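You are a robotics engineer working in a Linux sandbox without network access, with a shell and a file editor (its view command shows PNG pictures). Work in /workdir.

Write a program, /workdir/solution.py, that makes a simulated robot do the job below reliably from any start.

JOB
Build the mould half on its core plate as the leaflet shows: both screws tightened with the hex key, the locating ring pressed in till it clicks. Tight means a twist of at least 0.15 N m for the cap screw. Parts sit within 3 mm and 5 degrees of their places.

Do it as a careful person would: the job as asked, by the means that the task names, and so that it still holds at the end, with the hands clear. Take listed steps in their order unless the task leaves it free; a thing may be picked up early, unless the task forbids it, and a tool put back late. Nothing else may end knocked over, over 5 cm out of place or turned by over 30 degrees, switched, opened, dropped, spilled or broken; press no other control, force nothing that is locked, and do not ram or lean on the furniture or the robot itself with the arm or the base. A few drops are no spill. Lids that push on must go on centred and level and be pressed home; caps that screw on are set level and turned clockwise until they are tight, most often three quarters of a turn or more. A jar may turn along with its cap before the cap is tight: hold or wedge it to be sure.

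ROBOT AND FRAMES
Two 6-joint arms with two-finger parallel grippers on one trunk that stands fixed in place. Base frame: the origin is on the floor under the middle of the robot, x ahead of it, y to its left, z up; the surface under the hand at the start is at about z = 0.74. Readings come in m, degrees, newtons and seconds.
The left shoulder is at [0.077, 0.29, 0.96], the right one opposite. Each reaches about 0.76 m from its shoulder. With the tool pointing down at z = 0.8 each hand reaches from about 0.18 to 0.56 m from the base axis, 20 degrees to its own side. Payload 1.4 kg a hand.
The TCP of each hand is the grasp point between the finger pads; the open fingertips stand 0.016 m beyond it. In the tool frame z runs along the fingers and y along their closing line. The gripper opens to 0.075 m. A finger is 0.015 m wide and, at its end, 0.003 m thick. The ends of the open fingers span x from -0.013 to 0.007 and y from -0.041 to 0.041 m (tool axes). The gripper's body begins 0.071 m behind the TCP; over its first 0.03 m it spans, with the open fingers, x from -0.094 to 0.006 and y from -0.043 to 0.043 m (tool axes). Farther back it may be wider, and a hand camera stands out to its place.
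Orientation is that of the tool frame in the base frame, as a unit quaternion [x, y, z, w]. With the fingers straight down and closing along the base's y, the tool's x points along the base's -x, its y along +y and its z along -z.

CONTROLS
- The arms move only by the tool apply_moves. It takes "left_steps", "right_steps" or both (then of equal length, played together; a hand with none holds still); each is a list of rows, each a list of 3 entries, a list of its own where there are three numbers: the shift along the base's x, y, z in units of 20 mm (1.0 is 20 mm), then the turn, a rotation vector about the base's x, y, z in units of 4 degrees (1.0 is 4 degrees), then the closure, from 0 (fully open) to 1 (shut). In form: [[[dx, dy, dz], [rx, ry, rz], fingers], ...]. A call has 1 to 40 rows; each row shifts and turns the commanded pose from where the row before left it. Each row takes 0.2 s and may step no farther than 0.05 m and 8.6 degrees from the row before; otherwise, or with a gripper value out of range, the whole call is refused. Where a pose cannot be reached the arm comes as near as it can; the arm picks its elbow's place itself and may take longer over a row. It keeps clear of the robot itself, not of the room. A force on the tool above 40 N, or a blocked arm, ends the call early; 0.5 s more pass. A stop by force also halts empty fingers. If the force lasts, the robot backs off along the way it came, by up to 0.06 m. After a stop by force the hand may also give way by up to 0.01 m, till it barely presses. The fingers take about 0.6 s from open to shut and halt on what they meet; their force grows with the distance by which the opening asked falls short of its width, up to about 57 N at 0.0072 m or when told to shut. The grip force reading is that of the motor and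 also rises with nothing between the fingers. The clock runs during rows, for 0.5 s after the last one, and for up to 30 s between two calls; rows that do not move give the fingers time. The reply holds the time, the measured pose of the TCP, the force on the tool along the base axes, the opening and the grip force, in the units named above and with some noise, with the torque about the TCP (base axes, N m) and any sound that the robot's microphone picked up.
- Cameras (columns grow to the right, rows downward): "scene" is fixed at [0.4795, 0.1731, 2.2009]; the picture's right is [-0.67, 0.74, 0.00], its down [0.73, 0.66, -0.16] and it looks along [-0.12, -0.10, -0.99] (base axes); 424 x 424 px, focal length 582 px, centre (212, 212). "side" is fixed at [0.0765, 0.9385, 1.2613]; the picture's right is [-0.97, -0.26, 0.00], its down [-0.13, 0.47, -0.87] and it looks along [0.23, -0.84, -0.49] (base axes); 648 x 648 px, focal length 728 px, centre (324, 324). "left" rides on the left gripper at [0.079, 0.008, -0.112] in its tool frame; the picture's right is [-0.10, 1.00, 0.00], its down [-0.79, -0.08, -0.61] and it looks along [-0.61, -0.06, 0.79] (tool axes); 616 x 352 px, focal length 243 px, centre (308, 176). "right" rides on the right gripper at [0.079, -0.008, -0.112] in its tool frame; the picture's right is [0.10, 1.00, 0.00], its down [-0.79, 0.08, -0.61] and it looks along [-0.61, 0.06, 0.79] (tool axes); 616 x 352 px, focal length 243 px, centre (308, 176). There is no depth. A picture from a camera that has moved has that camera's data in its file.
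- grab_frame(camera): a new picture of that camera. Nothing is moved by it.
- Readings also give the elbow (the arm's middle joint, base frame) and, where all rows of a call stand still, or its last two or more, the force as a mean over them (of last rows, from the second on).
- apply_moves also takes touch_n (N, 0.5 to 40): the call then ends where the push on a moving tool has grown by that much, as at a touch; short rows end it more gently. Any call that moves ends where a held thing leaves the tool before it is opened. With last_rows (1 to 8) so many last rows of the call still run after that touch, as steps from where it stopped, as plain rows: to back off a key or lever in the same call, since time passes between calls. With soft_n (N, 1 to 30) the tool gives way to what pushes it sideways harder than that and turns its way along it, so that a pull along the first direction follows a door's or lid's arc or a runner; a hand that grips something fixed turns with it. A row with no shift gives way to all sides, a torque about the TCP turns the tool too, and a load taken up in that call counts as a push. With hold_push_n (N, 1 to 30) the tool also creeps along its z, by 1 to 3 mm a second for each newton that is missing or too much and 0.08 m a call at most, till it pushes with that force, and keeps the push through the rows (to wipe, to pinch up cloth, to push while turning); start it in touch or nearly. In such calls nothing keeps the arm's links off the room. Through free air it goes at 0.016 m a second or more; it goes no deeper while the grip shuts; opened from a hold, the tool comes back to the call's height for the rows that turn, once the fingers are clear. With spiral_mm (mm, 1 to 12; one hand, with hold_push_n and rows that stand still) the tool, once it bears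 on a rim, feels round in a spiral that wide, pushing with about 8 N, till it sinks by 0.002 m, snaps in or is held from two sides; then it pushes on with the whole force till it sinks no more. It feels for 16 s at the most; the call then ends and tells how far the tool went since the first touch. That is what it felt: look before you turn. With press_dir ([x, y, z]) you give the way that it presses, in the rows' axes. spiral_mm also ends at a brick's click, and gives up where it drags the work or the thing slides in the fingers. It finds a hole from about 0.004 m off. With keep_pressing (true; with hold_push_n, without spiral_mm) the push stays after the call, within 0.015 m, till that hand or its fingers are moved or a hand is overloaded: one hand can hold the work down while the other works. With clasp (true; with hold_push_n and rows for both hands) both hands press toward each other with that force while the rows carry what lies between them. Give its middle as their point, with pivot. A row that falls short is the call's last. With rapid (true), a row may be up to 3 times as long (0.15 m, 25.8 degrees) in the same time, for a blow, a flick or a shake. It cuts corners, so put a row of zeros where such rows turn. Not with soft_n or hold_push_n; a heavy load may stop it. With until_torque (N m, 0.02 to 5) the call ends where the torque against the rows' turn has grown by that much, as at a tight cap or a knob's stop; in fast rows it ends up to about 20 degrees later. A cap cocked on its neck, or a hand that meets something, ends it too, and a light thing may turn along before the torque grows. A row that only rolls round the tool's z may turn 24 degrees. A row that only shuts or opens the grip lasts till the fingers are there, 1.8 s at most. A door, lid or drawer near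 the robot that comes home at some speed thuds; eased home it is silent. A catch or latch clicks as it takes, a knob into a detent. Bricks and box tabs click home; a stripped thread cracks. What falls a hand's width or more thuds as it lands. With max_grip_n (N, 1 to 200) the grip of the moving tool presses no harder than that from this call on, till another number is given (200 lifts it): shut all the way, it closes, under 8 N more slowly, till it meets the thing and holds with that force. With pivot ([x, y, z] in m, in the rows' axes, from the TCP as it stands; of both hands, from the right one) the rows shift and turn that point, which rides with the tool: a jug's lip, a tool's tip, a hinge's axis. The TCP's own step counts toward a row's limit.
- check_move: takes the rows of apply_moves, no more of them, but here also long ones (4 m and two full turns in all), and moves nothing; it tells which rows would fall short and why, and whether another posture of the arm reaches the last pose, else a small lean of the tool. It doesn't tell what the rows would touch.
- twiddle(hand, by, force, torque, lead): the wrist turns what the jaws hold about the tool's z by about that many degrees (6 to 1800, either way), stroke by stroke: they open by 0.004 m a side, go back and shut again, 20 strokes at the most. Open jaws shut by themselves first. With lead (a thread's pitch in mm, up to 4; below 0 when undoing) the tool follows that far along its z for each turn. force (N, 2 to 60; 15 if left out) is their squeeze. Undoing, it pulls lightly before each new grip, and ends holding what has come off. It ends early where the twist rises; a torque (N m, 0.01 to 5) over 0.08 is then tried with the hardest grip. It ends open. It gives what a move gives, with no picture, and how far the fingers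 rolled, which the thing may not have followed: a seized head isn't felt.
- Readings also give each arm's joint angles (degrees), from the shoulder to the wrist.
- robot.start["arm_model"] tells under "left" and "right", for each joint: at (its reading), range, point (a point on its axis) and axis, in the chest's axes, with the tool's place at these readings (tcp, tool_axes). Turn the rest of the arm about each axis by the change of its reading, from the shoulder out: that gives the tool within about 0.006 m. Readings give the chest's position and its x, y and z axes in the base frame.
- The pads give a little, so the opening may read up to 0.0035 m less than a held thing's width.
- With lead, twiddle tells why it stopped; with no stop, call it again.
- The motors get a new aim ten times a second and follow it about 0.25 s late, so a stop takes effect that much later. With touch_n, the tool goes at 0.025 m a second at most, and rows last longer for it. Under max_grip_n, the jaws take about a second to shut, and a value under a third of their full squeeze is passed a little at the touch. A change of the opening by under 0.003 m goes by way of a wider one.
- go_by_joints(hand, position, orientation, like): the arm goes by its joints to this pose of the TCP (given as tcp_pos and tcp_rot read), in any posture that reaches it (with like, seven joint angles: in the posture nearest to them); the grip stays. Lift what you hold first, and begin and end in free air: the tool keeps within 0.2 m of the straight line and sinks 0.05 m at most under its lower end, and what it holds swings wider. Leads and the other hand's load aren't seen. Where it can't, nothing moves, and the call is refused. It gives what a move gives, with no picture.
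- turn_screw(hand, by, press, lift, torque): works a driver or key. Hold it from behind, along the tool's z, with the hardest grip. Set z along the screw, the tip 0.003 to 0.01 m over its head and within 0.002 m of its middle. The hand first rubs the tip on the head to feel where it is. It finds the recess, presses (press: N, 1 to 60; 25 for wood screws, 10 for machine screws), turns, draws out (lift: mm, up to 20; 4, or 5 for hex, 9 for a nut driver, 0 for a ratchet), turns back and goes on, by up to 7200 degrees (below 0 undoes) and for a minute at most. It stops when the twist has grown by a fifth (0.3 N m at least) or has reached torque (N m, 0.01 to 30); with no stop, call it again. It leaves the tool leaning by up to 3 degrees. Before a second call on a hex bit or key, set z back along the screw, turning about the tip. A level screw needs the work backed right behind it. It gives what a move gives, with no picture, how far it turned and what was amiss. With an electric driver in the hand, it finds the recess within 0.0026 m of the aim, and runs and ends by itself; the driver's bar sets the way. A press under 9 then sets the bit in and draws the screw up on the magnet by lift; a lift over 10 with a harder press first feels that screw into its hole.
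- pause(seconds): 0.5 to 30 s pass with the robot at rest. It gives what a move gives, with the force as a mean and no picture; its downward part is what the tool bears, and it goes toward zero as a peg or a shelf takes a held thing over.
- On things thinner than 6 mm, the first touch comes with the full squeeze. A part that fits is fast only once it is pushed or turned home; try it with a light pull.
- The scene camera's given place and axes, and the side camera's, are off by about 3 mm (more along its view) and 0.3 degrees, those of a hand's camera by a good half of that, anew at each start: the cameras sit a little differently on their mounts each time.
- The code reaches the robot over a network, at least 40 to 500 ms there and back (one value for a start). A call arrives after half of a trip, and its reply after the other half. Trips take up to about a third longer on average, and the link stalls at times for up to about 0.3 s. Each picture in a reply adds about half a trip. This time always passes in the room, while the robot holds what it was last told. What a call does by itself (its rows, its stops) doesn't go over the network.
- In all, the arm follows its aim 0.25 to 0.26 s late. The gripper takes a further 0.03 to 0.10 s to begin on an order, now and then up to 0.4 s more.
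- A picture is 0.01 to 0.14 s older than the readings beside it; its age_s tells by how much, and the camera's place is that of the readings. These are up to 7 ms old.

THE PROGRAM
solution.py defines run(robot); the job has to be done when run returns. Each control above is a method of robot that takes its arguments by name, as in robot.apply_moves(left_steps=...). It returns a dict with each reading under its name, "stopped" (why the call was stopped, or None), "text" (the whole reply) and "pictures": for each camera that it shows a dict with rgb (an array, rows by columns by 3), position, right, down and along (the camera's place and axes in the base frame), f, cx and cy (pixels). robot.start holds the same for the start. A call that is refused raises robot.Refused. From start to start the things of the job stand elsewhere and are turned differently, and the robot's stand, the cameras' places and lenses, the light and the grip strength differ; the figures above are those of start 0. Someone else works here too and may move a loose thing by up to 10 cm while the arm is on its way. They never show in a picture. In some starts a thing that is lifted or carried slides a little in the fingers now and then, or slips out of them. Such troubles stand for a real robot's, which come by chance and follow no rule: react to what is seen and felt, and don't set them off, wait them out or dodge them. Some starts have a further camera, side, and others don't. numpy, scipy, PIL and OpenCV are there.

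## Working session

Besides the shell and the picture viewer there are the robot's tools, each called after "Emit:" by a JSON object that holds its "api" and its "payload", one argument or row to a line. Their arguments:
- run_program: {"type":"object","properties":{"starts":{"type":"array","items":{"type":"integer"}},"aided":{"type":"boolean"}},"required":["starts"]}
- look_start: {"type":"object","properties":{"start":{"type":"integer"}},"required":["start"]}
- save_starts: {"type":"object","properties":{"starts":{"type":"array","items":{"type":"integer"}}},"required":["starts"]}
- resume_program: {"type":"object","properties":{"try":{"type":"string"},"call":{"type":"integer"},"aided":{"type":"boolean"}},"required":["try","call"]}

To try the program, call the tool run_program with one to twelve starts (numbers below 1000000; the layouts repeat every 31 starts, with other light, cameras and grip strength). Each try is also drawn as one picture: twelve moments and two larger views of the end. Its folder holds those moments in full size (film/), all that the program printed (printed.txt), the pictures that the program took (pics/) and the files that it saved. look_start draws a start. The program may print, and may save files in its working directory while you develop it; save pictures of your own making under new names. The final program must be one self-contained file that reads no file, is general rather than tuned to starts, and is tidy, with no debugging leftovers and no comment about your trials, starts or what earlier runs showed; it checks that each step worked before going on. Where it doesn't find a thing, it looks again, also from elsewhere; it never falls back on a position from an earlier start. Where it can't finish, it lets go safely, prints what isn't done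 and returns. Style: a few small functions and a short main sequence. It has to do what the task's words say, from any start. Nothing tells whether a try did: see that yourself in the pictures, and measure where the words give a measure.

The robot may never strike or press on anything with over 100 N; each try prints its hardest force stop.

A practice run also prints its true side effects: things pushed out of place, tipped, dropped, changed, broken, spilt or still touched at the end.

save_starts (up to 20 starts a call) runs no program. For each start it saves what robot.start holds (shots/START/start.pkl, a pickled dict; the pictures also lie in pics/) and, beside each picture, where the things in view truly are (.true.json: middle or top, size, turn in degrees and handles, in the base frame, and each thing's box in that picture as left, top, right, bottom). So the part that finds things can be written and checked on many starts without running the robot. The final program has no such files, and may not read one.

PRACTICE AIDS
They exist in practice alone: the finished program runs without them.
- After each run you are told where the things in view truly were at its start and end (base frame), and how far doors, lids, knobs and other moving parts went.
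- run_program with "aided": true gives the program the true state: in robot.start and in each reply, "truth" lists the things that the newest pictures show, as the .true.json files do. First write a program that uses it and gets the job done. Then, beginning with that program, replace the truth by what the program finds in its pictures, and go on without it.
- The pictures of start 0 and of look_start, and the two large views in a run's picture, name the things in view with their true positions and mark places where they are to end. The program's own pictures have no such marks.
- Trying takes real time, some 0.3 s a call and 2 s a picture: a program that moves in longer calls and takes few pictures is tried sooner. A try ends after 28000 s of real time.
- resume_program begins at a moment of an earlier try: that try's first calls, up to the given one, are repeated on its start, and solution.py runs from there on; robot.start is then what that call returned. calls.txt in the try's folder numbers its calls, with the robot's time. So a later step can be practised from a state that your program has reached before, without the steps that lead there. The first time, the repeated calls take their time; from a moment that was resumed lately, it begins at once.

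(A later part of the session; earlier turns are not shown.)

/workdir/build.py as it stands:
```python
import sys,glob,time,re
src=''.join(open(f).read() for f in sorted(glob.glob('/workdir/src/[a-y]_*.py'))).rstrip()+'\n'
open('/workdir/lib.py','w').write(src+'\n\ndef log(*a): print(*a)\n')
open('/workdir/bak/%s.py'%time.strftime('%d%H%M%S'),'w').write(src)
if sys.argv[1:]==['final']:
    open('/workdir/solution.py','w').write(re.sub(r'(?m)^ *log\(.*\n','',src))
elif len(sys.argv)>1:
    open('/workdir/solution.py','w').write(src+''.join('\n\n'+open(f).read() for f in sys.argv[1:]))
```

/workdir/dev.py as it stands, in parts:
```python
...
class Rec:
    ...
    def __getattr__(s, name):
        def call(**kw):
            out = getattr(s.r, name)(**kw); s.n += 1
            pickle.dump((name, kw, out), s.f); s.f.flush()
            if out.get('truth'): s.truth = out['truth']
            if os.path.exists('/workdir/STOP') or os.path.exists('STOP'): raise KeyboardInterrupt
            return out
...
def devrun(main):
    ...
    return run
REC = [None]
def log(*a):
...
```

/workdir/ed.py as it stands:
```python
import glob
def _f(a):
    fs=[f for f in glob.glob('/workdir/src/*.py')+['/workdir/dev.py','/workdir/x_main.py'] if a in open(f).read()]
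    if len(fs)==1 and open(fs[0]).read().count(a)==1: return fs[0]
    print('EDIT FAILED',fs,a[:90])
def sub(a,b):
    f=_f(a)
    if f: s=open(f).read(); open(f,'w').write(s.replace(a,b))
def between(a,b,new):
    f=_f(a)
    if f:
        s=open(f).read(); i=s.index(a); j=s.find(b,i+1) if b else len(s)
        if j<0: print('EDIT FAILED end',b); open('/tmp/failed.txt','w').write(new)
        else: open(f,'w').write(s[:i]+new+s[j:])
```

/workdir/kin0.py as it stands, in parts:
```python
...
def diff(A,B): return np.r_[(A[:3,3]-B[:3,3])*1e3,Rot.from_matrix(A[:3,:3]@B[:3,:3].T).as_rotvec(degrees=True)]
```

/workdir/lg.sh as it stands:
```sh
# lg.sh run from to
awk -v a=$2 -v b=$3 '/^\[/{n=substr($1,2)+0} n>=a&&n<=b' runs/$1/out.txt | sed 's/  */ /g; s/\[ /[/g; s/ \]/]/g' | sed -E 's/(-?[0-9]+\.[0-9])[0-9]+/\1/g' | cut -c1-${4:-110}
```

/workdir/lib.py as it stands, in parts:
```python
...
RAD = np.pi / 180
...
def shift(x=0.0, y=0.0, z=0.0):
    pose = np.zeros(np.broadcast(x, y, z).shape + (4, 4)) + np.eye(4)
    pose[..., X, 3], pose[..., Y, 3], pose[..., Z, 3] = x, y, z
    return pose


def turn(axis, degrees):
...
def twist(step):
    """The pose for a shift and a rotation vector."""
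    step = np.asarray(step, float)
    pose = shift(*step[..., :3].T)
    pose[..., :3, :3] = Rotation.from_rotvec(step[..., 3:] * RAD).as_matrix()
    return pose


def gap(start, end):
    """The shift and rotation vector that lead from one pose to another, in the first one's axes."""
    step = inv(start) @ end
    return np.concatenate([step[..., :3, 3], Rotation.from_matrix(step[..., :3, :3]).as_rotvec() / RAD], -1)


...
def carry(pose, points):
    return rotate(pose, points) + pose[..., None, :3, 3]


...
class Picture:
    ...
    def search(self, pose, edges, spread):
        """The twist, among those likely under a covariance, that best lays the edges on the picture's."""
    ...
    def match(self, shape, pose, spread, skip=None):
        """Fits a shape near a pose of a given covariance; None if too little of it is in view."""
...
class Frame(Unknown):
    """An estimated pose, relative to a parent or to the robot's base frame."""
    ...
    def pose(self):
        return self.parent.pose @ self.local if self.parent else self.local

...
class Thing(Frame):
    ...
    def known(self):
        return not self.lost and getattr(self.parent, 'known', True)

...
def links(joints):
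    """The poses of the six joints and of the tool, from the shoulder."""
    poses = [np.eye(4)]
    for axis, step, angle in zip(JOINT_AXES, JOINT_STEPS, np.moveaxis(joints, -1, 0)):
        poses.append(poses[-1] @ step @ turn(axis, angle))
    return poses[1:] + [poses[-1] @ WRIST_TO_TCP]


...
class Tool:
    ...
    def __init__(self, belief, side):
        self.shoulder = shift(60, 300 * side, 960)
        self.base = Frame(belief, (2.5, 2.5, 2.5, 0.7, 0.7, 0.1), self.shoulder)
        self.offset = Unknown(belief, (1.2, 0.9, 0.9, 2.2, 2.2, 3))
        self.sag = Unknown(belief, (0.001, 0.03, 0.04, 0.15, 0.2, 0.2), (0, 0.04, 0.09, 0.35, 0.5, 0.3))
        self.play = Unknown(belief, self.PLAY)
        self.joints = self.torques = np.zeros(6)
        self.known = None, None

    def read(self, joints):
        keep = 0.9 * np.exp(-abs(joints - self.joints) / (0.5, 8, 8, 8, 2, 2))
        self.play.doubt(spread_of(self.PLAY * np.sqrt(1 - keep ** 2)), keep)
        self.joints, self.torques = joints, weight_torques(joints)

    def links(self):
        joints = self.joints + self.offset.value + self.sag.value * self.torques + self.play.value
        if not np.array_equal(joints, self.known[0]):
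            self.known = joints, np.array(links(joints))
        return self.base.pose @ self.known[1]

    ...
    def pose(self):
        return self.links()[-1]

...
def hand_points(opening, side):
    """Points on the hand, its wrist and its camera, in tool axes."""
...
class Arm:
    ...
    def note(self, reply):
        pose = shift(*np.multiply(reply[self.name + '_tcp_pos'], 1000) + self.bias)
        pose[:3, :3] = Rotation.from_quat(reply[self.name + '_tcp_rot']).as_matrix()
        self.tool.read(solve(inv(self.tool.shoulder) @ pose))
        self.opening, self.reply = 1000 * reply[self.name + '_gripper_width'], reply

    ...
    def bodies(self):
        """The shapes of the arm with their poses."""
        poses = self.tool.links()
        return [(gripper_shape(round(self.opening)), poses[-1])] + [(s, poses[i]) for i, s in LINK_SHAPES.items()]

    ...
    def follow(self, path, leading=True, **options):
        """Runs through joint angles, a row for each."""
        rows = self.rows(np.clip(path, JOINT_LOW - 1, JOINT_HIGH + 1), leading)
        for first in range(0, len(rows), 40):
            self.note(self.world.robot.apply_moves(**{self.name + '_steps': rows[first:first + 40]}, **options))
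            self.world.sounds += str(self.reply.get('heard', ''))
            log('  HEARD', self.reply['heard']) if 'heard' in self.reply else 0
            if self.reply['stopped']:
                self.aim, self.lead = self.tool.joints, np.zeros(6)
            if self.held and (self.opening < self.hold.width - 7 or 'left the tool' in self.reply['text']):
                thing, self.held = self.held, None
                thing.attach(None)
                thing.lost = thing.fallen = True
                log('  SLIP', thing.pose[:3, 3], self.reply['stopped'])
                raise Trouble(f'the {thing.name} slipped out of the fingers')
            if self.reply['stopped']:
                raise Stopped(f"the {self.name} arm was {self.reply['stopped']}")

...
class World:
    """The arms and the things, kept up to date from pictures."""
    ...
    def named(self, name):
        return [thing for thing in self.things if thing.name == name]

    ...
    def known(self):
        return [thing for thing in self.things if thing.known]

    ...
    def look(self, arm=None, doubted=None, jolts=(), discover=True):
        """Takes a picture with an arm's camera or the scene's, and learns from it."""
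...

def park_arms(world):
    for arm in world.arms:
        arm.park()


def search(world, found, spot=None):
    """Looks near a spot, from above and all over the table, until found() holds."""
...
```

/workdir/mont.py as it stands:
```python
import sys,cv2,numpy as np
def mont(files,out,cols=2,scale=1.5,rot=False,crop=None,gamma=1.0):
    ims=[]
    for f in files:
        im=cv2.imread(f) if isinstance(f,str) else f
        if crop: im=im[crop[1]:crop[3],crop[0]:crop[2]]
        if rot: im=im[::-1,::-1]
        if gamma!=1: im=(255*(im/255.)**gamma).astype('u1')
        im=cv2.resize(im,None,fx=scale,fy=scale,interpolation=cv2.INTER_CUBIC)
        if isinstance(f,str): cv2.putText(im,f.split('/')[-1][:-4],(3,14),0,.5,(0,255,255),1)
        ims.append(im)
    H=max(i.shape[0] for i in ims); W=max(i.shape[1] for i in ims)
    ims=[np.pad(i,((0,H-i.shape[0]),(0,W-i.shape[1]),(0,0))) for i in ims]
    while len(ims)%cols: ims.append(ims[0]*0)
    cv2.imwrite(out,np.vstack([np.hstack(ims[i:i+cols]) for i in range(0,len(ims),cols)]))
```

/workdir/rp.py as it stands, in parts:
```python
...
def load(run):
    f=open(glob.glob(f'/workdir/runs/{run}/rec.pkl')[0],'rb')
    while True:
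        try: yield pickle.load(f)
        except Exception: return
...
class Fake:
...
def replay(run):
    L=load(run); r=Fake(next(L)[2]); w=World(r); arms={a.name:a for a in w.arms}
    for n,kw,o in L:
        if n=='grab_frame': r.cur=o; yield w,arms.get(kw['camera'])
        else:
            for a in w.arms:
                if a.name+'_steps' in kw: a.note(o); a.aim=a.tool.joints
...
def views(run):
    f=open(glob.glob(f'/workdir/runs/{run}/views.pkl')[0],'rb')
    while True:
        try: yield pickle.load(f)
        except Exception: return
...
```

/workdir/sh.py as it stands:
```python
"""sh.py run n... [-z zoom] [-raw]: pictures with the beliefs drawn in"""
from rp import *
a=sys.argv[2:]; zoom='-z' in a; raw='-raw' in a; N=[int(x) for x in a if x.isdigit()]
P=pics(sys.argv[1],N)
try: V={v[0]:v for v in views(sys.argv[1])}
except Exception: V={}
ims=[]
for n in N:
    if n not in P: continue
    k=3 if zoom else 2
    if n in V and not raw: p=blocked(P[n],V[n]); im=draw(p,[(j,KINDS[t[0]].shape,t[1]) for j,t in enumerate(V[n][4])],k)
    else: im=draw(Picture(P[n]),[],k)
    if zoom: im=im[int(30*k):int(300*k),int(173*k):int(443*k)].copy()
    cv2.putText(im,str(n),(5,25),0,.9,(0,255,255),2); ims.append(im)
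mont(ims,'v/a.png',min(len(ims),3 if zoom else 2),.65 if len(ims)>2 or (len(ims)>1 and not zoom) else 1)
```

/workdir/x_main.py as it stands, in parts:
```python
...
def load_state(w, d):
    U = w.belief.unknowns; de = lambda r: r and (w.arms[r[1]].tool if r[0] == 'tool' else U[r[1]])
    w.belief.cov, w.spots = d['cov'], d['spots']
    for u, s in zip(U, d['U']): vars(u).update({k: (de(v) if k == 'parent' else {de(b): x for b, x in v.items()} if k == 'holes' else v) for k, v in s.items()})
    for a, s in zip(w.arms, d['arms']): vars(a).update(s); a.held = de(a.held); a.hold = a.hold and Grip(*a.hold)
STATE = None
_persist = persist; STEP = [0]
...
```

View /workdir/v/a.png

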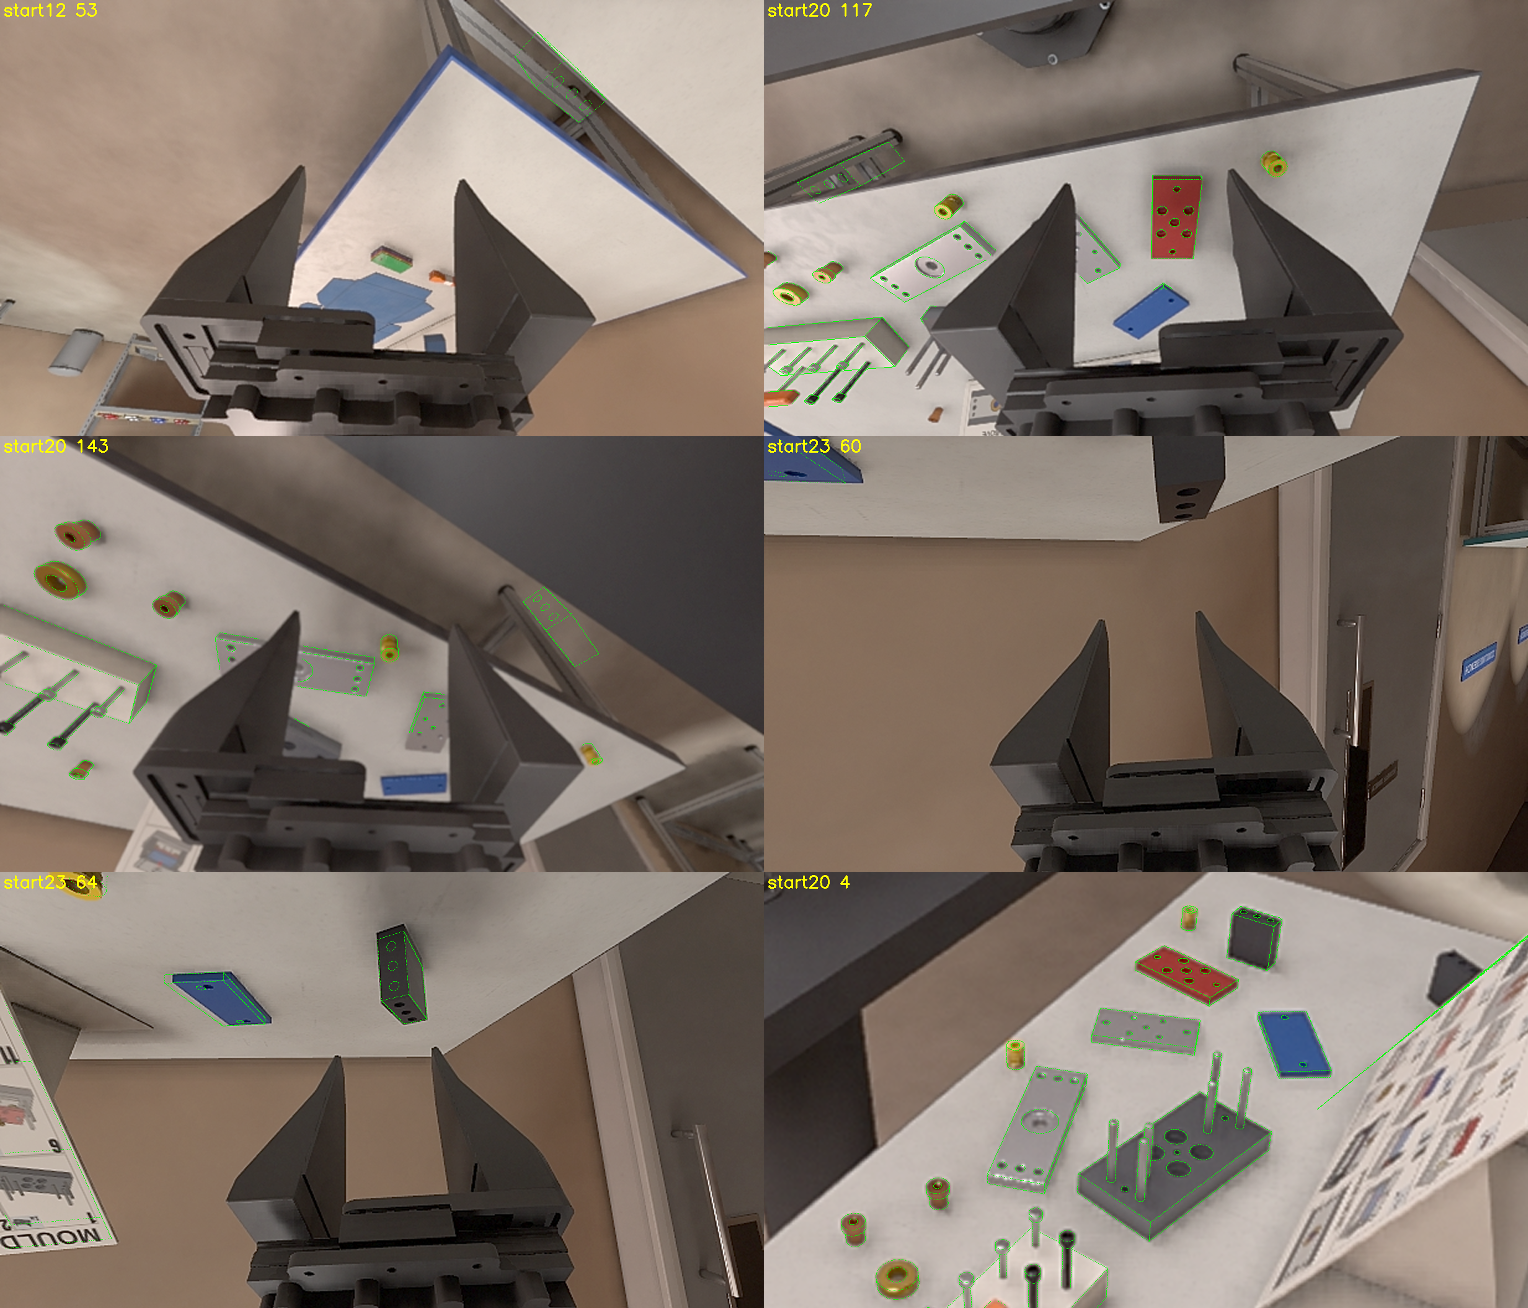

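```bash
cd /workdir; python - <<'EOF'
from rp import *
import glob
np.set_printoptions(precision=1)
for f in sorted(glob.glob('runs/01[01]*/state_01_*.pkl')):
    run=f.split('/')[1]; s=next(load(run))[2]; w=World(Fake(s)); d=pickle.load(open(f,'rb')); U=d['U']
    b=[gap(shift(60,300*(1 if k==0 else -1),960),U[k]['local']) for k in (0,6)]
    oh=twist(gap(w.overhead.local,U[12]['local'])); oh=w.overhead.local@oh@inv(w.overhead.local); dr=Rotation.from_matrix(oh[:3,:3]).as_rotvec()/RAD
    core=[t for t in s.get('truth',[]) if t['name']=='core plate']
    e=U[14]['local'][:2,3]-np.array(core[0]['centre'][:2])*1e3 if core else None
    print(run[4:],b[0][:5],b[1][:5],'cam',(U[12]['local']-w.overhead.local)[:3,3],dr,'core err',e,'at',w.overhead.local[:3,3].round(-1).astype(int))
EOF
```

```text
start1 [ 5.4 -1.  -1.1  0.1 -1.2] [ 8.2  3.7 -2.6 -0.1 -1. ] cam [-2.2 -2.4  4. ] [0.1 0.1 0. ] core err [-5.1 -0.5] at [ 600 -280 2180]
start13 [ 8.2 -1.   0.1  0.  -0.2] [-2.1  1.3 -2.2  0.1 -1.1] cam [-1.4 -0.  -3.9] [0.1 0.1 0.3] core err [-1.   2.5] at [ 750   90 2180]
start14 [-13.9   3.9   2.5   0.2   0. ] [ 3.3 -3.3  0.1 -0.1 -1.2] cam [ 2.7 -2.1  7.1] [-0.1 -0.  -0.7] core err [ 4.2 -5.2] at [ 820 -280 2180]
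start17 [-9.5  3.8  2.5 -0.1 -0.8] [-11.1   0.   -2.4   0.2  -1. ] cam [ 2.7 -1.2  1.8] [-0.1 -0.3  0.2] core err [-1.8  4.8] at [ 180 -210 1840]
start22 [-9.8  2.5 -1.4  0.1 -0.9] [ 6.6  1.1 -2.2  0.  -1.1] cam [-1.3 -2.4 -1.3] [ 0.  -0.1 -0.5] core err [-2.3 -3.3] at [ 470 -120 1940]
start4 [-4.   3.5 -1.2 -0.3 -0.9] [ 2.4  1.3 -2.4 -0.2 -0.7] cam [-0.2 -1.1  0.5] [-0.1 -0.  -0.1] core err [0.7 5.8] at [ -30 -380 2120]
start5 [-5.7  1.3  1.1  0.  -1.5] [-5.2  0.5  0.3  0.2 -0.9] cam [ 3.2 -2.6  4.2] [ 0.1 -0.   0.1] core err [-1.3 -0. ] at [ 690 -280 2130]
start7 [10.8 -3.8 -2.4 -0.  -1. ] [-2.   2.3 -1.1  0.1 -0.8] cam [-2.1 -1.9  2.3] [0.2 0.  0.5] core err [-3.5  2.3] at [ 460  -20 2240]
start9 [ 4.9  5.4 -2.4  0.1 -1.1] [-0.3  4.2  1.3  0.  -1.3] cam [2.1 0.1 0.3] [-0.1 -0.   0.5] core err [6.6 5.3] at [ 800 -590 1600]
start10 [ 9.6 -2.5 -1.  -0.3 -1. ] [-3.4  1.5 -2.3  0.3 -1. ] cam [-0.6 -0.8  0.2] [0.  0.1 0.3] core err [-0.1  2.1] at [ 210  260 1840]
start12 [-1.4 -1.8 -0.9 -0.2 -0.8] [-10.7  -2.4   1.6   0.5  -0.9] cam [ 2.6 -2.9 -4.7] [0.3 0.1 0.1] core err [-4.   0.2] at [ 350  -80 1880]
start13 [ 8.9 -1.1 -0.2  0.  -0.3] [-2.3  2.4 -1.   0.  -1.1] cam [-1.2 -0.1 -4.2] [0.1 0.1 0.3] core err [-0.3  2.5] at [ 750   90 2180]
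start16 [ 2.3 -4.2 -0.2 -0.  -0.8] [-4.7 -3.4  0.7  0.2 -0.8] cam [-1.4 -0.8  1. ] [ 0.1 -0.1 -0.1] core err [ 4.1 -5. ] at [ 500 -690 2170]
start18 [-9.5  3.5  0.9  0.  -1. ] [ 8.9  3.9 -3.2  0.6 -1.4] cam [-0.6 -2.  -2.5] [ 0.1  0.1 -0.3] core err [-3.9  3.6] at [ 310  -50 1960]
start20 [-7.6  0.8 -0.5  0.1 -0.5] [10.6  3.5 -5.8  0.  -0.6] cam [-2.2 -3.1  0.5] [ 0.1 -0.1 -0.1] core err [0.5 0.4] at [ 870 -760 1450]
start23 [-13.9  -2.6   1.3  -0.1  -0.5] [-4.7  0.8 -0.9  0.2 -0.8] cam [ 4.6  7.2 -9.1] [-0.2 -0.  -0.1] core err [-5.9  9.8] at [  70 -300 2170]
start25 [-24.5   8.    2.8   0.2  -0.1] [ 6.7  4.7 -3.6  0.2 -0.5] cam [-1.  -3.7 -1.6] [-0.1 -0.2 -0.5] core err [-2.4 -0.5] at [ 660 -130 2140]
start29 [-4.   0.3 -1.   0.1 -1.3] [ 5.  -3.3 -0.1  0.5 -0.4] cam [ 4.3 -2.   0.5] [ 0.3 -0.1 -0.4] core err [ 0.6 -9.2] at [ 200  760 1420]
start4 [-4.3  4.6 -1.3 -0.2 -0.9] [ 2.9  1.4 -2.  -0.3 -0.7] cam [-0.3 -0.5  0.9] [-0.1 -0.   0. ] core err [0.5 6.4] at [ -30 -380 2120]
start5 [-6.4  1.   1.3  0.  -1.6] [-6.2  0.6  0.5  0.2 -0.9] cam [ 2.7 -2.8  4. ] [ 0.1 -0.   0.1] core err [-2.  -0.1] at [ 690 -280 2130]
start6 [ 5.9 -5.2 -1.2  0.2 -0.5] [ 1.  -1.4 -2.   0.2 -1.3] cam [-2.3 -1.1  9.1] [ 0.2  0.1 -0.2] core err [-6.3 -3.1] at [ 190  -40 1850]
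```

```bash
cd /workdir; python - <<'EOF'
from ed import *
sub("self.base = Frame(belief, (2.5, 2.5, 2.5, 0.7, 0.7, 0.1), self.shoulder)","self.base = Frame(belief, (14, 12, 6, 0.7, 0.9, 0.1), self.shoulder)")
sub("""    park_arms(world)
    world.look()
    for arm in world.arms:
        large""","""    park_arms(world)
    for thing in world.known():
        thing.lost = bool(thing.match and thing.match.share < 0.85 and not thing.parent)
    world.look()
    for arm in world.arms:
        large""")
EOF
python build.py; cat > rb.py <<'EOF'
"""rb.py run.. : replays the bearings; saves estimates"""
from rp import *
lib.log=lambda *a:L.append(a)
for run in sys.argv[1:]:
    L=[]; S=[]; last=int(glob.glob(f'runs/{run}/state_01_*')[0].split('_')[-1][:-4]); N=sum(v[0]<=last for v in views(run)); seen=set()
    for i,(w,arm) in zip(range(min(N,30)),replay(run)):
        if i==1:
            for t in w.known(): t.lost=bool(t.match and t.match.share<.85 and not t.parent)
        w.look(arm,discover=i<2)
        if arm: S+=[t.match[2:] for t in w.known() if t.seen is not None and t.match and not t.parent and t is not w.leaflet]
    S=np.array(S); s=w.robot.start; E=[]
    for t in s['truth']:
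        c=[x.pose[:2,3]-np.array(t['centre'][:2])*1e3 for x in w.named(t['name']) if x.known]
        if c: E.append(min(c,key=norm))
    E=np.array(E); E=E[norm(E,axis=1)<40]
    R=[np.r_[a.tool.offset.value,gap(a.tool.shoulder,a.tool.base.local),a.tool.sag.value,gap(a.mount,a.camera.local)] for a in w.arms]
    pickle.dump(R,open(f'/tmp/rb_{run}.pkl','wb'))
    print(run[4:],'sup %.2f low %d/%d surprise %.1f max %.0f'%(S[:,0].mean(),(S[:,0]<.55).sum(),len(S),S[:,2].mean(),S[:,2].max()),'err',E.mean(0).round(1),E.std(0).round(1),flush=True)
EOF
A="011_start4 011_start5 011_start13 011_start25 011_start29 011_start10 010_start1 010_start14 010_start17"; B="011_start23 011_start20 011_start6 011_start18 011_start12 011_start16 010_start22 010_start7 010_start9"
time (python rb.py $A > /tmp/a & python rb.py $B >/tmp/b; wait); cat /tmp/a /tmp/b
cat > rg.py <<'EOF'
from rp import *
R=np.array([pickle.load(open(f,'rb')) for f in sorted(glob.glob('/tmp/rb_*.pkl'))])
for k in (0,1):
    r=R[:,k]; print('mean',r.mean(0)); print('std',r.std(0))
    A=np.c_[r[:,:6],np.ones(len(r))]; c=np.linalg.lstsq(A,r[:,6:9],rcond=None)[0]; print(c.T,(r[:,6:9]-A@c).std(0))
EOF
python rg.py
```

```text
start4 sup 0.87 low 0/51 surprise 3.0 max 13 err [0.5 7.7] [1.3 0.7]
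start5 sup 0.84 low 0/63 surprise 2.2 max 12 err [-4.1 -0.3] [1.7 0.9]
start13 sup 0.88 low 0/69 surprise 1.5 max 6 err [1.5 2.8] [0.3 0.5]
start25 sup 0.86 low 2/65 surprise 3.8 max 16 err [-5.4  3.5] [1.2 0.9]
start29 sup 0.85 low 0/68 surprise 2.7 max 8 err [ 1.9 -7. ] [0.6 0.9]
start10 sup 0.87 low 0/66 surprise 1.9 max 11 err [0.8 1.5] [0.3 1.2]
start1 sup 0.83 low 1/74 surprise 2.4 max 11 err [0.1 0.5] [0.9 0.7]
start14 sup 0.73 low 8/79 surprise 4.2 max 16 err [ 0.5 -2.9] [1.2 0.9]
start17 sup 0.78 low 7/118 surprise 2.1 max 11 err [-8.8  5.5] [0.4 0.8]
start23 sup 0.88 low 0/75 surprise 2.5 max 11 err [-6.   2.1] [0.6 0.6]
start20 sup 0.85 low 0/83 surprise 2.2 max 6 err [0.8 1.2] [0.5 0.7]
start6 sup 0.83 low 0/44 surprise 2.0 max 13 err [-4.4 -5.5] [0.8 1.5]
start18 sup 0.83 low 0/48 surprise 2.6 max 21 err [-3.6  5.7] [1.7 1.5]
start12 sup 0.88 low 0/80 surprise 2.1 max 13 err [-5.  -1.9] [1.3 0.9]
start16 sup 0.74 low 9/65 surprise 2.1 max 11 err [ 2.8 -7.3] [0.7 0.5]
start22 sup 0.88 low 0/102 surprise 1.9 max 10 err [-3.3 -2.2] [0.8 0.7]
start7 sup 0.82 low 1/70 surprise 3.2 max 14 err [-0.5  0.7] [2.  0.9]
start9 sup 0.79 low 6/94 surprise 4.1 max 18 err [8.6 8.2] [2.3 1.4]
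mean [-0.24  0.19 -0.3  -0.58 -0.65 -0.24 -3.47  1.14 -0.42  0.03 -0.82 -0.    0.    0.04  0.08  0.32  0.42  0.3  -0.28  0.68  0.06  0.23  0.06 -0.03]
std [ 0.48  0.35  0.38  2.76  1.43  2.03 13.36  5.45  1.75  0.14  0.39  0.    0.    0.01  0.01  0.06  0.15  0.    1.27  0.66  1.71  0.08  0.09  0.07]
[[-12.46   3.63   1.03   5.1    4.2    0.22  -1.07]
 [ -2.19   5.89 -10.35  -0.79  -0.76  -2.    -5.02]
 [  0.61   0.13   1.99  -0.63  -0.6   -0.01  -0.47]] [2.92 3.36 0.56]
mean [ 0.21  0.2  -0.17  0.07  0.79 -0.59 -0.7   1.58 -1.88  0.13 -0.96  0.    0.    0.04  0.09  0.34  0.41  0.3   0.24  0.21 -0.33  0.24  0.01  0.02]
std [ 0.56  0.36  0.34  2.25  1.52  2.88 10.78  5.02  2.21  0.22  0.29  0.01  0.    0.01  0.01  0.07  0.08  0.    0.93  1.13  1.23  0.09  0.11  0.08]
[[ 0.04  1.67  3.76  4.05 -0.9  -0.31 -0.13]
 [ 1.88 -2.58  1.18 -0.59 -0.77 -0.89  2.03]
 [-1.27  1.36  0.85 -0.68  0.45  0.12 -1.97]] [4.05 4.37 1.15]
real	0m28.425s
user	0m54.298s
sys	0m1.006s
```

```bash
cd /workdir; python - <<'EOF'
from rp import *
import re
err={l.split()[0]:np.array(re.search(r'err \[(.*?)\]',l).group(1).split(),float) for f in ('/tmp/a','/tmp/b') for l in open(f)}
A=[]
for f in sorted(glob.glob('/tmp/rb_*.pkl')):
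    run=f[8:-4]; R=pickle.load(open(f,'rb')); w=World(Fake(next(load(run))[2]))
    for a,r in zip(w.arms,R):
        p0=a.tool.pose; a.tool.offset.value=r[:6]; a.tool.base.local=a.tool.shoulder@twist(r[6:12]); a.tool.sag.value=r[12:18]
        A.append(np.r_[(a.tool.pose-p0)[:3,3]-np.r_[err[run[4:]],0],r[6:8]-err[run[4:]]])
A=np.array(A); print(A[::2].mean(0),A[::2].std(0),A[1::2].mean(0),A[1::2].std(0))
EOF
sh lg.sh 011_start25 100 175 130 | grep -v sink | head -24
```

```text
[-0.52 -4.05  3.59 -2.16  0.45] [ 4.19  6.31  0.98 11.93  2.91] [ 0.48 -1.32  1.98  0.61  0.9 ] [ 3.05  4.09  1.38 10.04  2.59]
[108] left True [0.8 1. 0.4] [0.0 0.0 0.0 0. 0.0 -0.0]
[108] plan spacer block right tilt 0 x 0 w 56 price 0.8 take 0.1 use 0.7 
[115] width 55.6 [-0.4 -0.2 -2. -0.0 0.1 -0.1]
[129] left True [0.8 0.9 0.9] [0.0 0.1 0.0 -0.2 0.2 0.4]
[129] === STEP 4 install clamp plate t=276
[129] plan clamp plate right tilt 38 x -40 w 56 price 56.6 take 49.0 use 0.1 
[138] width 0.1 [-0.5 0.7 24.0 -0.0 0.5 -0.3]
[140] TROUBLE
the fingers missed the clamp plate
[144] found clamp plate [230.3 -79.3 740.0] [-0.0 0.0 1.] [0.9 1. 0.2]
[144] TROUBLE
no arm reaches the clamp plate
[144] TROUBLE
no arm reaches the clamp plate
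[144] TROUBLE
no arm reaches the clamp plate
[144] TROUBLE
no arm reaches the clamp plate
[144] TROUBLE
no arm reaches the clamp plate
[144] === STEP 5 free_hands t=300
[144] === STEP 6 park_arms t=300
Not done: fitting the clamp plate, fitting the cap screw, fitting the cap screw, tightening a cap screw, tightening a cap screw, p
END calls 145 real 201 cpu 17
```

```bash
cd /workdir; ls runs/011_start25/film; python - <<'EOF'
from rp import *
L=list(load('011_start25'))
for i in range(130,141):
    n,kw,o=L[i]
    if n!='grab_frame': print(i,round(o['time']),np.array(o['right_tcp_pos'])*1e3,o['right_ft_force'],o['right_joint angles'],o['stopped'])
d=pickle.load(open(glob.glob('runs/011_start25/state_03*')[0],'rb'))
w=World(Fake(L[137][2])); exec(open('dev.py').read().split('def load_state')[1].join(['def load_state',''])); load_state(w,d)
a=w.arms[1]; P=a.tool.pose; print(P); pts=carry(P,hand_points(75,-1)); k=pts[:,2]<860; print(pts[k][pts[k,0].argsort()[:3]],hand_points(75,-1)[k][pts[k,0].argsort()[:3]]); print(w.named('clamp plate')[0].pose)
for s,p in a.bodies()[1:]: c=carry(p,s.corners); print(c.min(0),c.max(0))
EOF
grep "plan clamp" runs/010_start25/out.txt; python sh.py 011_start25 131 133 4 144
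```

```text
00_0s.png
01_11s.png
02_36s.png
03_64s.png
04_91s.png
05_115s.png
06_140s.png
07_157s.png
08_185s.png
09_234s.png
10_274s.png
11_310s.png
130 280 [ 231.9 -121.8  823.2] [-0.2, -0.2, 0.6] [32.1, -7.1, 0.0, 154.9, 7.9, 57.7, -52.3] None
132 282 [ 229.9 -121.1  788.7] [0.1, -0.3, -0.5] [32.2, 2.7, 0.0, 157.9, -4.3, 57.1, -52.6] None
134 284 [ 229.8 -121.1  788.7] [-0.6, -0.2, 0.3] [32.2, 2.7, 0.0, 157.9, -4.3, 57.1, -52.6] None
135 285 [ 229.7 -121.1  788.7] [0.0, -0.6, 0.9] [32.2, 2.7, 0.0, 157.9, -4.3, 57.1, -52.6] None
136 286 [ 229.7 -121.1  788.7] [1.5, 0.1, 0.0] [32.2, 2.7, 0.0, 157.9, -4.3, 57.1, -52.6] None
137 287 [ 229.6 -121.1  788.6] [0.6, -0.9, 1.3] [32.2, 2.7, 0.0, 158.0, -4.3, 57.1, -52.6] None
138 289 [ 229.7 -120.5  787.6] [-0.9, 0.1, -0.4] [32.3, 3.2, 0.0, 157.7, -4.3, 57.1, -52.5] None
139 291 [ 229.  -119.9  787.5] [0.3, -0.3, 0.8] [32.5, 3.2, 0.0, 157.7, -4.2, 57.1, -52.3] None
140 292 [ 227.2 -121.   805.2] [1.2, 0.1, -2.4] [32.6, -2.2, 0.0, 156.3, 2.9, 57.1, -52.3] NoneTraceback (most recent call last):
  File "<stdin>", line 7, in <module>
  File "/workdir/lib.py", line 998, in __init__
    self.overhead = Frame(self.belief, (3, 3, 5, 0.3, 0.3, 0.3), Picture(robot.start['pictures']['scene']).told)
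                                                                         ~~~~~~~~~~~~~~~~~~~~~~~^^^^^^^^^
KeyError: 'scene'
```

View /workdir/v/a.png

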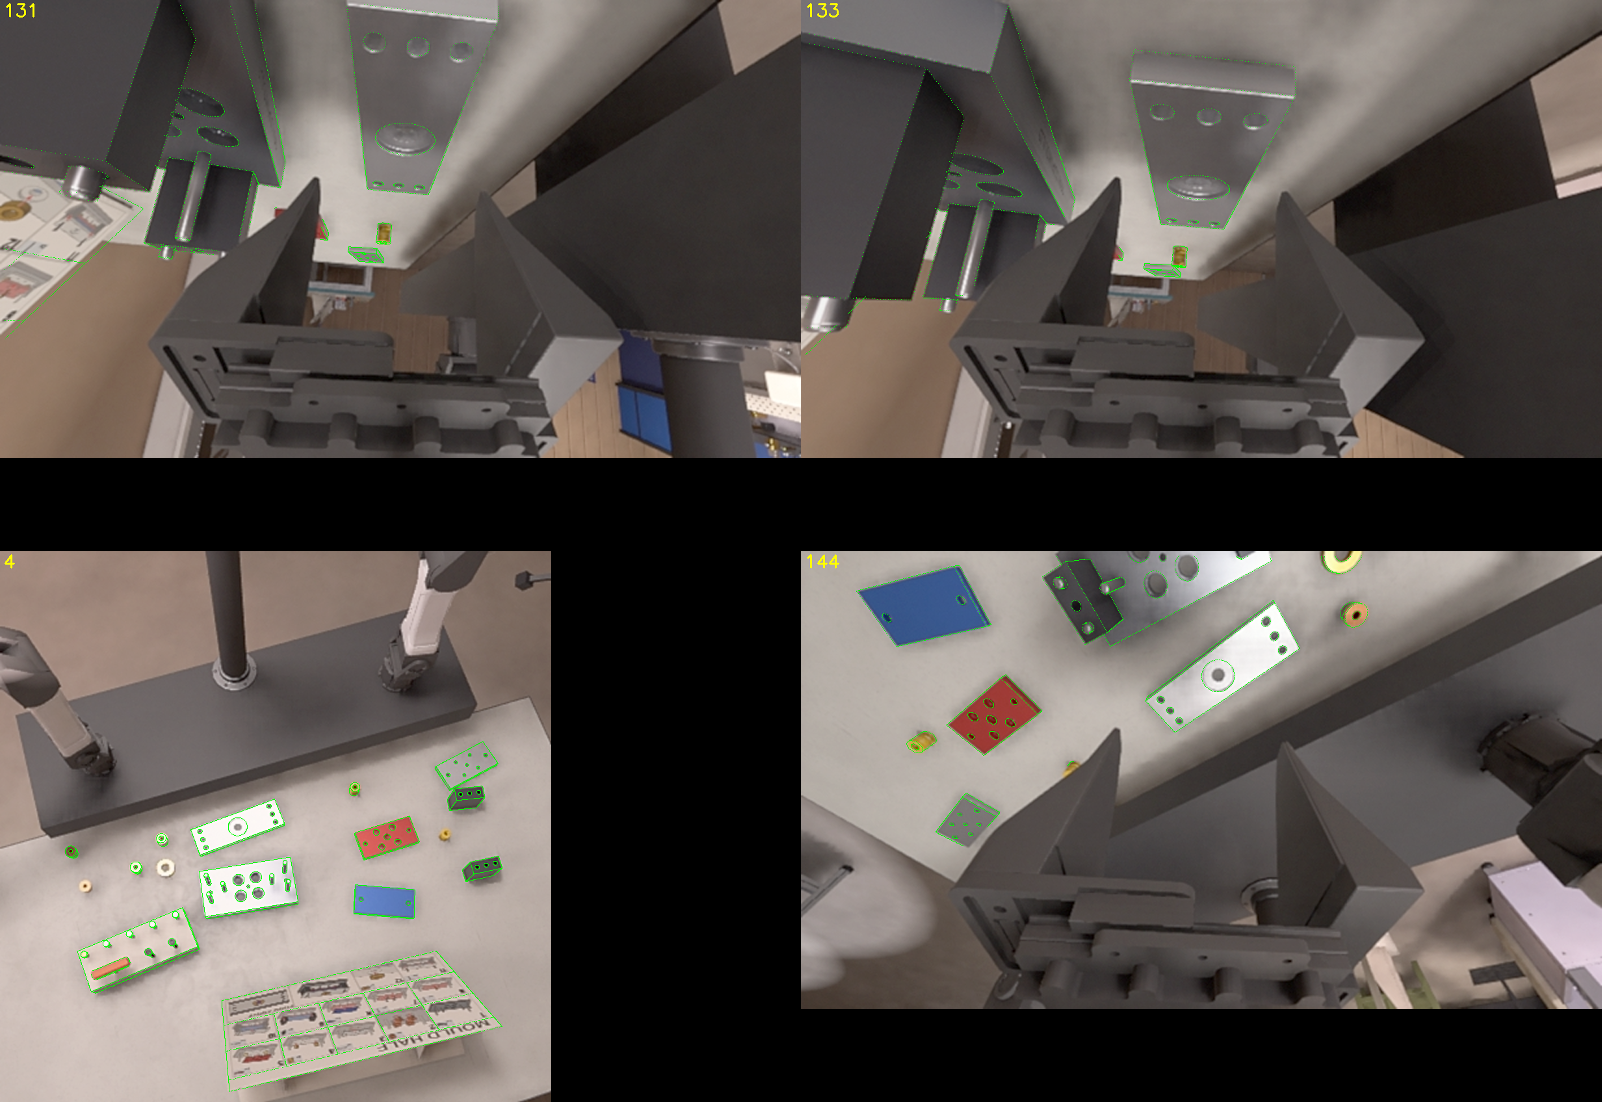

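```bash
cd /workdir; python - <<'EOF'
from rp import *
L=list(load('011_start25'))
for i in (132,134,138): print(i,[l[:330] for l in L[i][2]['text'].split('\n') if not l.startswith(('left_','right_','chest','time'))][:4])
print([ (j['range']) for j in L[0][2]['arm_model']['right']['joints']] if 'joints' in L[0][2]['arm_model']['right'] else L[0][2]['arm_model']['right'].keys())
d=pickle.load(open(glob.glob('runs/011_start25/state_03*')[0],'rb'))
w=World(Fake(L[0][2])); exec(open('dev.py').read().split('def load_state')[1].join(['def load_state',''])); load_state(w,d)
a=w.arms[1]; a.note(L[137][2]); P=a.tool.pose; print(P); pts=carry(P,hand_points(75,-1)); k=pts[:,2]<860; print(pts[k][pts[k,0].argsort()[:3]],hand_points(75,-1)[k][pts[k,0].argsort()[:3]]); print(w.named('clamp plate')[0].pose, a.tool.offset.value)
for s,p in a.bodies()[1:]: c=carry(p,s.corners); print(c.min(0),c.max(0))
import collections,re
C=collections.Counter()
for r in sorted(glob.glob('runs/01[01]*')):
    for i,(n,kw,o) in enumerate(load(r[5:])):
        if i>700: break
        if n=='apply_moves':
            for l in o['text'].split('\n'):
                if re.search('short|reach|near|clear of',l): C[r[5:],re.sub(r'[\d.]+','#',l)[:150]]+=1
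for k,v in C.items(): print(k,v)
EOF
tail -5 runs/010_start25/out.txt | cut -c1-150
```

```text
132 ["right hand out of reach, approached as far as the arm can: row 5 (row 5: the arm would meet the robot's body; short by 0.005 m and 0.0 degrees)", "right joints allow a turn about the tool's z of: [40.0, 0.0]"]
134 ["right hand out of reach, approached as far as the arm can: row 1 (row 1: the arm would meet the robot's body; short by 0.004 m and 0.0 degrees)", "right joints allow a turn about the tool's z of: [40.0, 0.0]"]
138 ["right joints allow a turn about the tool's z of: [40.0, -30.0]"]
dict_keys(['at', 'range', 'point', 'axis', 'slides', 'tcp', 'tool_axes'])
[105] TOUCH 38 3.4 3.4 [0.0, 1.7, 2.4]
[113] TOUCH 45 3.3 3.2 [-0.6, 1.1, 5.6]
[121] TOUCH 52 4.6 4.6 [0.2, -0.5, 3.8]
[129] TOUCH 0 1.0 0.9 [0.9, -2.1, 3.6]
END calls 130 real 196 cpu 14Traceback (most recent call last):
  File "<stdin>", line 6, in <module>
IndexError: list index out of range
```

```bash
cd /workdir; python - <<'EOF'
from rp import *
L=list(load('011_start25'))
print(L[0][2]['arm_model']['right']['range'])
d=pickle.load(open(glob.glob('runs/011_start25/state_03*')[0],'rb'))
s=open('x_main.py').read(); open('ls.py','w').write('from rp import *\n'+s[s.index('def load_state'):s.index('STATE = None')]+'''def stateworld(run,k):
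    w=World(Fake(next(load(run))[2])); load_state(w,pickle.load(open(glob.glob('/workdir/runs/%s/state_%02d*'%(run,k))[0],'rb'))); return w
''')
from ls import *
w=stateworld('011_start25',3)
a=w.arms[1]; a.note(L[137][2]); P=a.tool.shoulder@links(a.tool.joints)[-1]; print(P,a.tool.pose); pts=carry(P,hand_points(75,-1)); k=pts[:,2]<880; print(pts[k][pts[k,0].argsort()[:3]],hand_points(75,-1)[k][pts[k,0].argsort()[:3]]); print(w.named('clamp plate')[0].pose[:2], a.tool.offset.value)
for i,p in enumerate(links(a.tool.joints)): print(i,(a.tool.shoulder@p)[:3,3])
import collections,re
for r in sorted(glob.glob('runs/0*')):
    C=collections.defaultdict(list)
    for i,(n,kw,o) in enumerate(load(r[5:])):
        if i>700: break
        if n=='apply_moves':
            for l in o['text'].split('\n'):
                if 'out of reach' in l: h=l.split()[0]; C[re.search(r': ([^:;]*); short',l).group(1)[-22:] if '; short' in l else l[50:100]].append((i,h[0],(np.array(o[h+'_tcp_pos'])*1e3).astype(int).tolist(),np.array(o[h+'_joint angles']).astype(int).tolist()))
    for k,v in C.items(): print(r[5:],k,len(v),*v[0])
EOF
```

```text
[[-148.0, 173.0], [-88.0, 118.0], [0.0, 0.0], [2.0, 175.0], [-88.0, 88.0], [2.0, 178.0], [-118.0, 118.0]]
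[[   0.03   -1.     -0.01  230.83]
 [  -0.77   -0.03    0.64 -121.  ]
 [  -0.64   -0.02   -0.77  789.3 ]
 [   0.      0.      0.      1.  ]] [[   0.04   -1.     -0.03  232.11]
 [  -0.79   -0.05    0.61 -125.84]
 [  -0.61   -0.01   -0.79  783.14]
 [   0.      0.      0.      1.  ]]
[[ 166.03 -105.55  874.03]
 [ 166.03 -105.55  874.03]
 [ 166.1  -129.33  878.91]] [[-68.    63.   -55.  ]
 [-68.    63.   -55.  ]
 [-52.82  63.5  -73.94]]
[[  0.06   1.    -0.   229.24]
 [ -1.     0.06  -0.   -79.01]] [-0.68 -0.22 -0.13  3.1   0.28 -2.81]
0 [  60. -300.  960.]
1 [  76.94 -289.36  960.  ]
2 [  87.44 -282.77 1223.71]
3 [ 205.29 -208.77 1013.33]
4 [ 230.32 -193.06  945.48]
5 [ 230.32 -193.06  945.48]
6 [ 230.83 -121.    789.3 ]Traceback (most recent call last):
  File "<stdin>", line 15, in <module>
  File "/workdir/rp.py", line 6, in load
    f=open(glob.glob(f'/workdir/runs/{run}/rec.pkl')[0],'rb')
           ~~~~~~~~~~~~~~~~~~~~~~~~~~~~~~~~~~~~~~~~~^^^
IndexError: list index out of range
```

```bash
cd /workdir; cat > oor.py <<'EOF'
"""oor.py runprefix: where the controller fell short"""
from rp import *
import collections,re
for r in sorted(glob.glob('runs/%s*/rec.pkl'%sys.argv[1])):
    C=collections.defaultdict(list); r=r.split('/')[1]
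    for i,(n,kw,o) in enumerate(load(r)):
        if n=='apply_moves':
            for l in o['text'].split('\n'):
                if 'out of reach' in l: h=l.split()[0]; m=re.search(r': ([^:;]*); short',l); C[m.group(1)[-22:] if m else re.sub(r'\d','',l[60:90])].append((i,h[0],(np.array(o[h+'_tcp_pos'])*1e3).astype(int).tolist(),np.array(o[h+'_joint angles']).astype(int).tolist()))
    for k,v in C.items(): print(r,k,len(v),*v[0])
EOF
python oor.py 0 | head -30; grep -h "plan clamp" runs/01[01]*/out.txt | cut -c1-100 | awk '{print $5,$7,$9,$13,$15}' | tr '\n' ';'
```

```text
010_start13 (1 is at the shoulder) 17 494 r [407, -334, 827] [-31, 72, 0, 72, 90, 24, -5]
010_start14 (1 is at the shoulder) 5 378 r [431, -147, 896] [20, 52, 0, 49, 87, 89, 16]
010_start17 (1 is at the shoulder) 3 479 r [409, -5, 868] [40, 65, 0, 29, 87, 88, -9]
010_start22 (1 is at the shoulder) 24 1022 r [380, 116, 852] [52, 51, 0, 129, -86, 76, -84]
010_start4 (1 is at the shoulder) 9 771 r [523, -299, 893] [10, 55, 0, 46, 88, 133, 98]
011_start18 pose from this posture 1 98 l [536, 85, 843] [19, 55, 0, 55, 55, 63, -57]
011_start23 (1 is at the shoulder) 6 668 r [537, -283, 928] [13, 53, 0, 44, 87, 137, 96]
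011_start25  meet the robot's body 5 132 r [229, -121, 788] [32, 2, 0, 157, -4, 57, -52]
011_start4 (1 is at the shoulder) 1 1006 r [529, -303, 883] [12, 58, 0, 46, 87, 140, 102]
left 10 0 1.5 0.4;right 20 0 6.2 5.8;right 20 0 0.9 0.4;left 20 0 1.0 0.4;right 10 0 1.7 0.6;left 45 0 4.5 2.2;left -12 0 2.4 0.7;left 20 -12 8.5 6.6;right 10 -12 17.9 16.1;left 30 0 3.3 1.0;left 38 0 6.4 4.7;left 38 0 3.6 1.9;right 38 -40 56.6 49.0;right 45 0 6.9 2.1;right 20 0 0.8 0.4;left 20 0 1.5 0.9;left 20 0 1.2 0.7;
```

```bash
cd /workdir; python - <<'EOF'
from ed import *
sub("(14, 12, 6, 0.7, 0.9, 0.1), self.shoulder)","(13, 4, 3, 0.4, 0.6, 0.1), self.shoulder @ turn(Y, -0.8))")
sub("            if os.path.exists('/workdir/STOP') or os.path.exists('STOP'): raise KeyboardInterrupt","            if s.n > CAP[0]: raise KeyboardInterrupt")
sub("REC = [None]","REC = [None]; CAP = [1400]")
EOF
cat > x_probe.py <<'EOF'
import re
def main(robot):
    w = World(robot); a = w.arms[1]
    for yaw, tilt, op, y, z in [(90,38,75,-120,760),(90,38,62,-120,760),(90,38,30,-120,760),(90,38,0,-120,760),(90,20,75,-80,760),(90,0,75,-80,760),(90,0,62,-80,760),(90,0,0,-80,760),(90,52,75,-40,760),(0,0,40,-80,760),(0,-12,40,-80,760),(0,-25,40,-80,760),(0,20,40,-80,760),(0,10,40,-80,760),(45,20,40,-80,760)]:
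        P0 = a.tool.shoulder @ links(a.aim)[-1]; x0 = 290 if yaw == 90 else 330; st = 2.5 if yaw == 90 else 4.5
        poses = [P0] + [shift(x0, y, 900) @ turn(Z, yaw) @ turn(Y, 180 - tilt)] + [shift(x0 - st * i, y, z) @ turn(Z, yaw) @ turn(Y, 180 - tilt) for i in range(38)]
        poses = np.array(poses)
        rows = [[d, r, 1 - op / 75] for d, r in zip((np.diff(poses[:, :3, 3], axis=0) / 20).tolist(), (Rotation.from_matrix((poses[1:] @ inv(poses[:-1]))[:, :3, :3]).as_rotvec() / RAD / 4).tolist())]
        t = robot.check_move(right_steps=rows)['text']
        m = re.search(r'rows? (\d+)', t); k = int(m.group(1)) if m else None
        d = None
        if k:
            H = hand_points(op, -1); p = carry(poses[k], H); dd = np.hypot(np.maximum(p[:, 0] - 166.5, 0), np.maximum(abs(p[:, 2] - 828) - 28, 0)); d = (poses[k][0, 3], dd.min().round(1), H[dd.argmin()], p[dd.argmin()])
        print(yaw, tilt, op, d, t[:170].replace('\n', ' '))
run = devrun(main)
EOF
python build.py dev.py x_probe.py
```

```text
(no output)
```

Emit:
{"api": "run_program", "payload": {
  "starts": [25],
  "aided": true
}}

```text
start 25: the program ran to its end; ended at 5 s after 15 calls; force stops 0; side effects: none; picture: runs/012_start25/film.png
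truly, at the start (base frame, m): core plate middle [0.358, -0.095, 0.787], turned -98.0 degrees; support plate middle [0.243, 0.408, 0.745], turned -79.0 degrees; pin retainer middle [0.34, 0.198, 0.746], turned -89.0 degrees; ejector plate middle [0.461, 0.15, 0.744], turned 68.0 degrees; clamp plate middle [0.232, -0.08, 0.746], turned -86.0 degrees; core insert middle [0.215, -0.231, 0.751], turned 161.0 degrees; ejector pin middle [0.38, -0.239, 0.78], turned -84.0 degrees; core insert middle [0.264, -0.396, 0.751], turned 157.0 degrees; ejector pin middle [0.385, -0.284, 0.78], turned -84.0 degrees; core insert middle [0.256, -0.294, 0.751], turned 26.0 degrees; ejector pin middle [0.39, -0.329, 0.78], turned -84.0 degrees; core insert middle [0.187, -0.408, 0.751], turned -127.0 degrees; ejector pin middle [0.394, -0.374, 0.78], turned -84.0 degrees; sprue puller middle [0.399, -0.418, 0.774], turned -84.0 degrees; return spring middle [0.37, 0.309, 0.753], turned -160.0 degrees; spacer block middle [0.459, 0.347, 0.771], turned -5.0 degrees
truly, at the end (base frame, m): core plate middle [0.358, -0.095, 0.787], turned -98.0 degrees; support plate middle [0.243, 0.408, 0.745], turned -79.0 degrees; pin retainer middle [0.34, 0.198, 0.746], turned -89.0 degrees; ejector plate middle [0.461, 0.15, 0.744], turned 68.0 degrees; clamp plate middle [0.232, -0.08, 0.746], turned -86.0 degrees; core insert middle [0.215, -0.231, 0.751], turned 161.0 degrees; ejector pin middle [0.38, -0.239, 0.78], turned -84.0 degrees; core insert middle [0.264, -0.396, 0.751], turned 157.0 degrees; ejector pin middle [0.385, -0.284, 0.78], turned -84.0 degrees; core insert middle [0.256, -0.294, 0.751], turned 26.0 degrees; ejector pin middle [0.39, -0.329, 0.78], turned -84.0 degrees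; core insert middle [0.187, -0.408, 0.751], turned -127.0 degrees; ejector pin middle [0.394, -0.374, 0.78], turned -84.0 degrees; sprue puller middle [0.399, -0.418, 0.774], turned -84.0 degrees; return spring middle [0.37, 0.309, 0.753], turned -160.0 degrees; spacer block middle [0.459, 0.347, 0.771], turned -5.0 degrees
```

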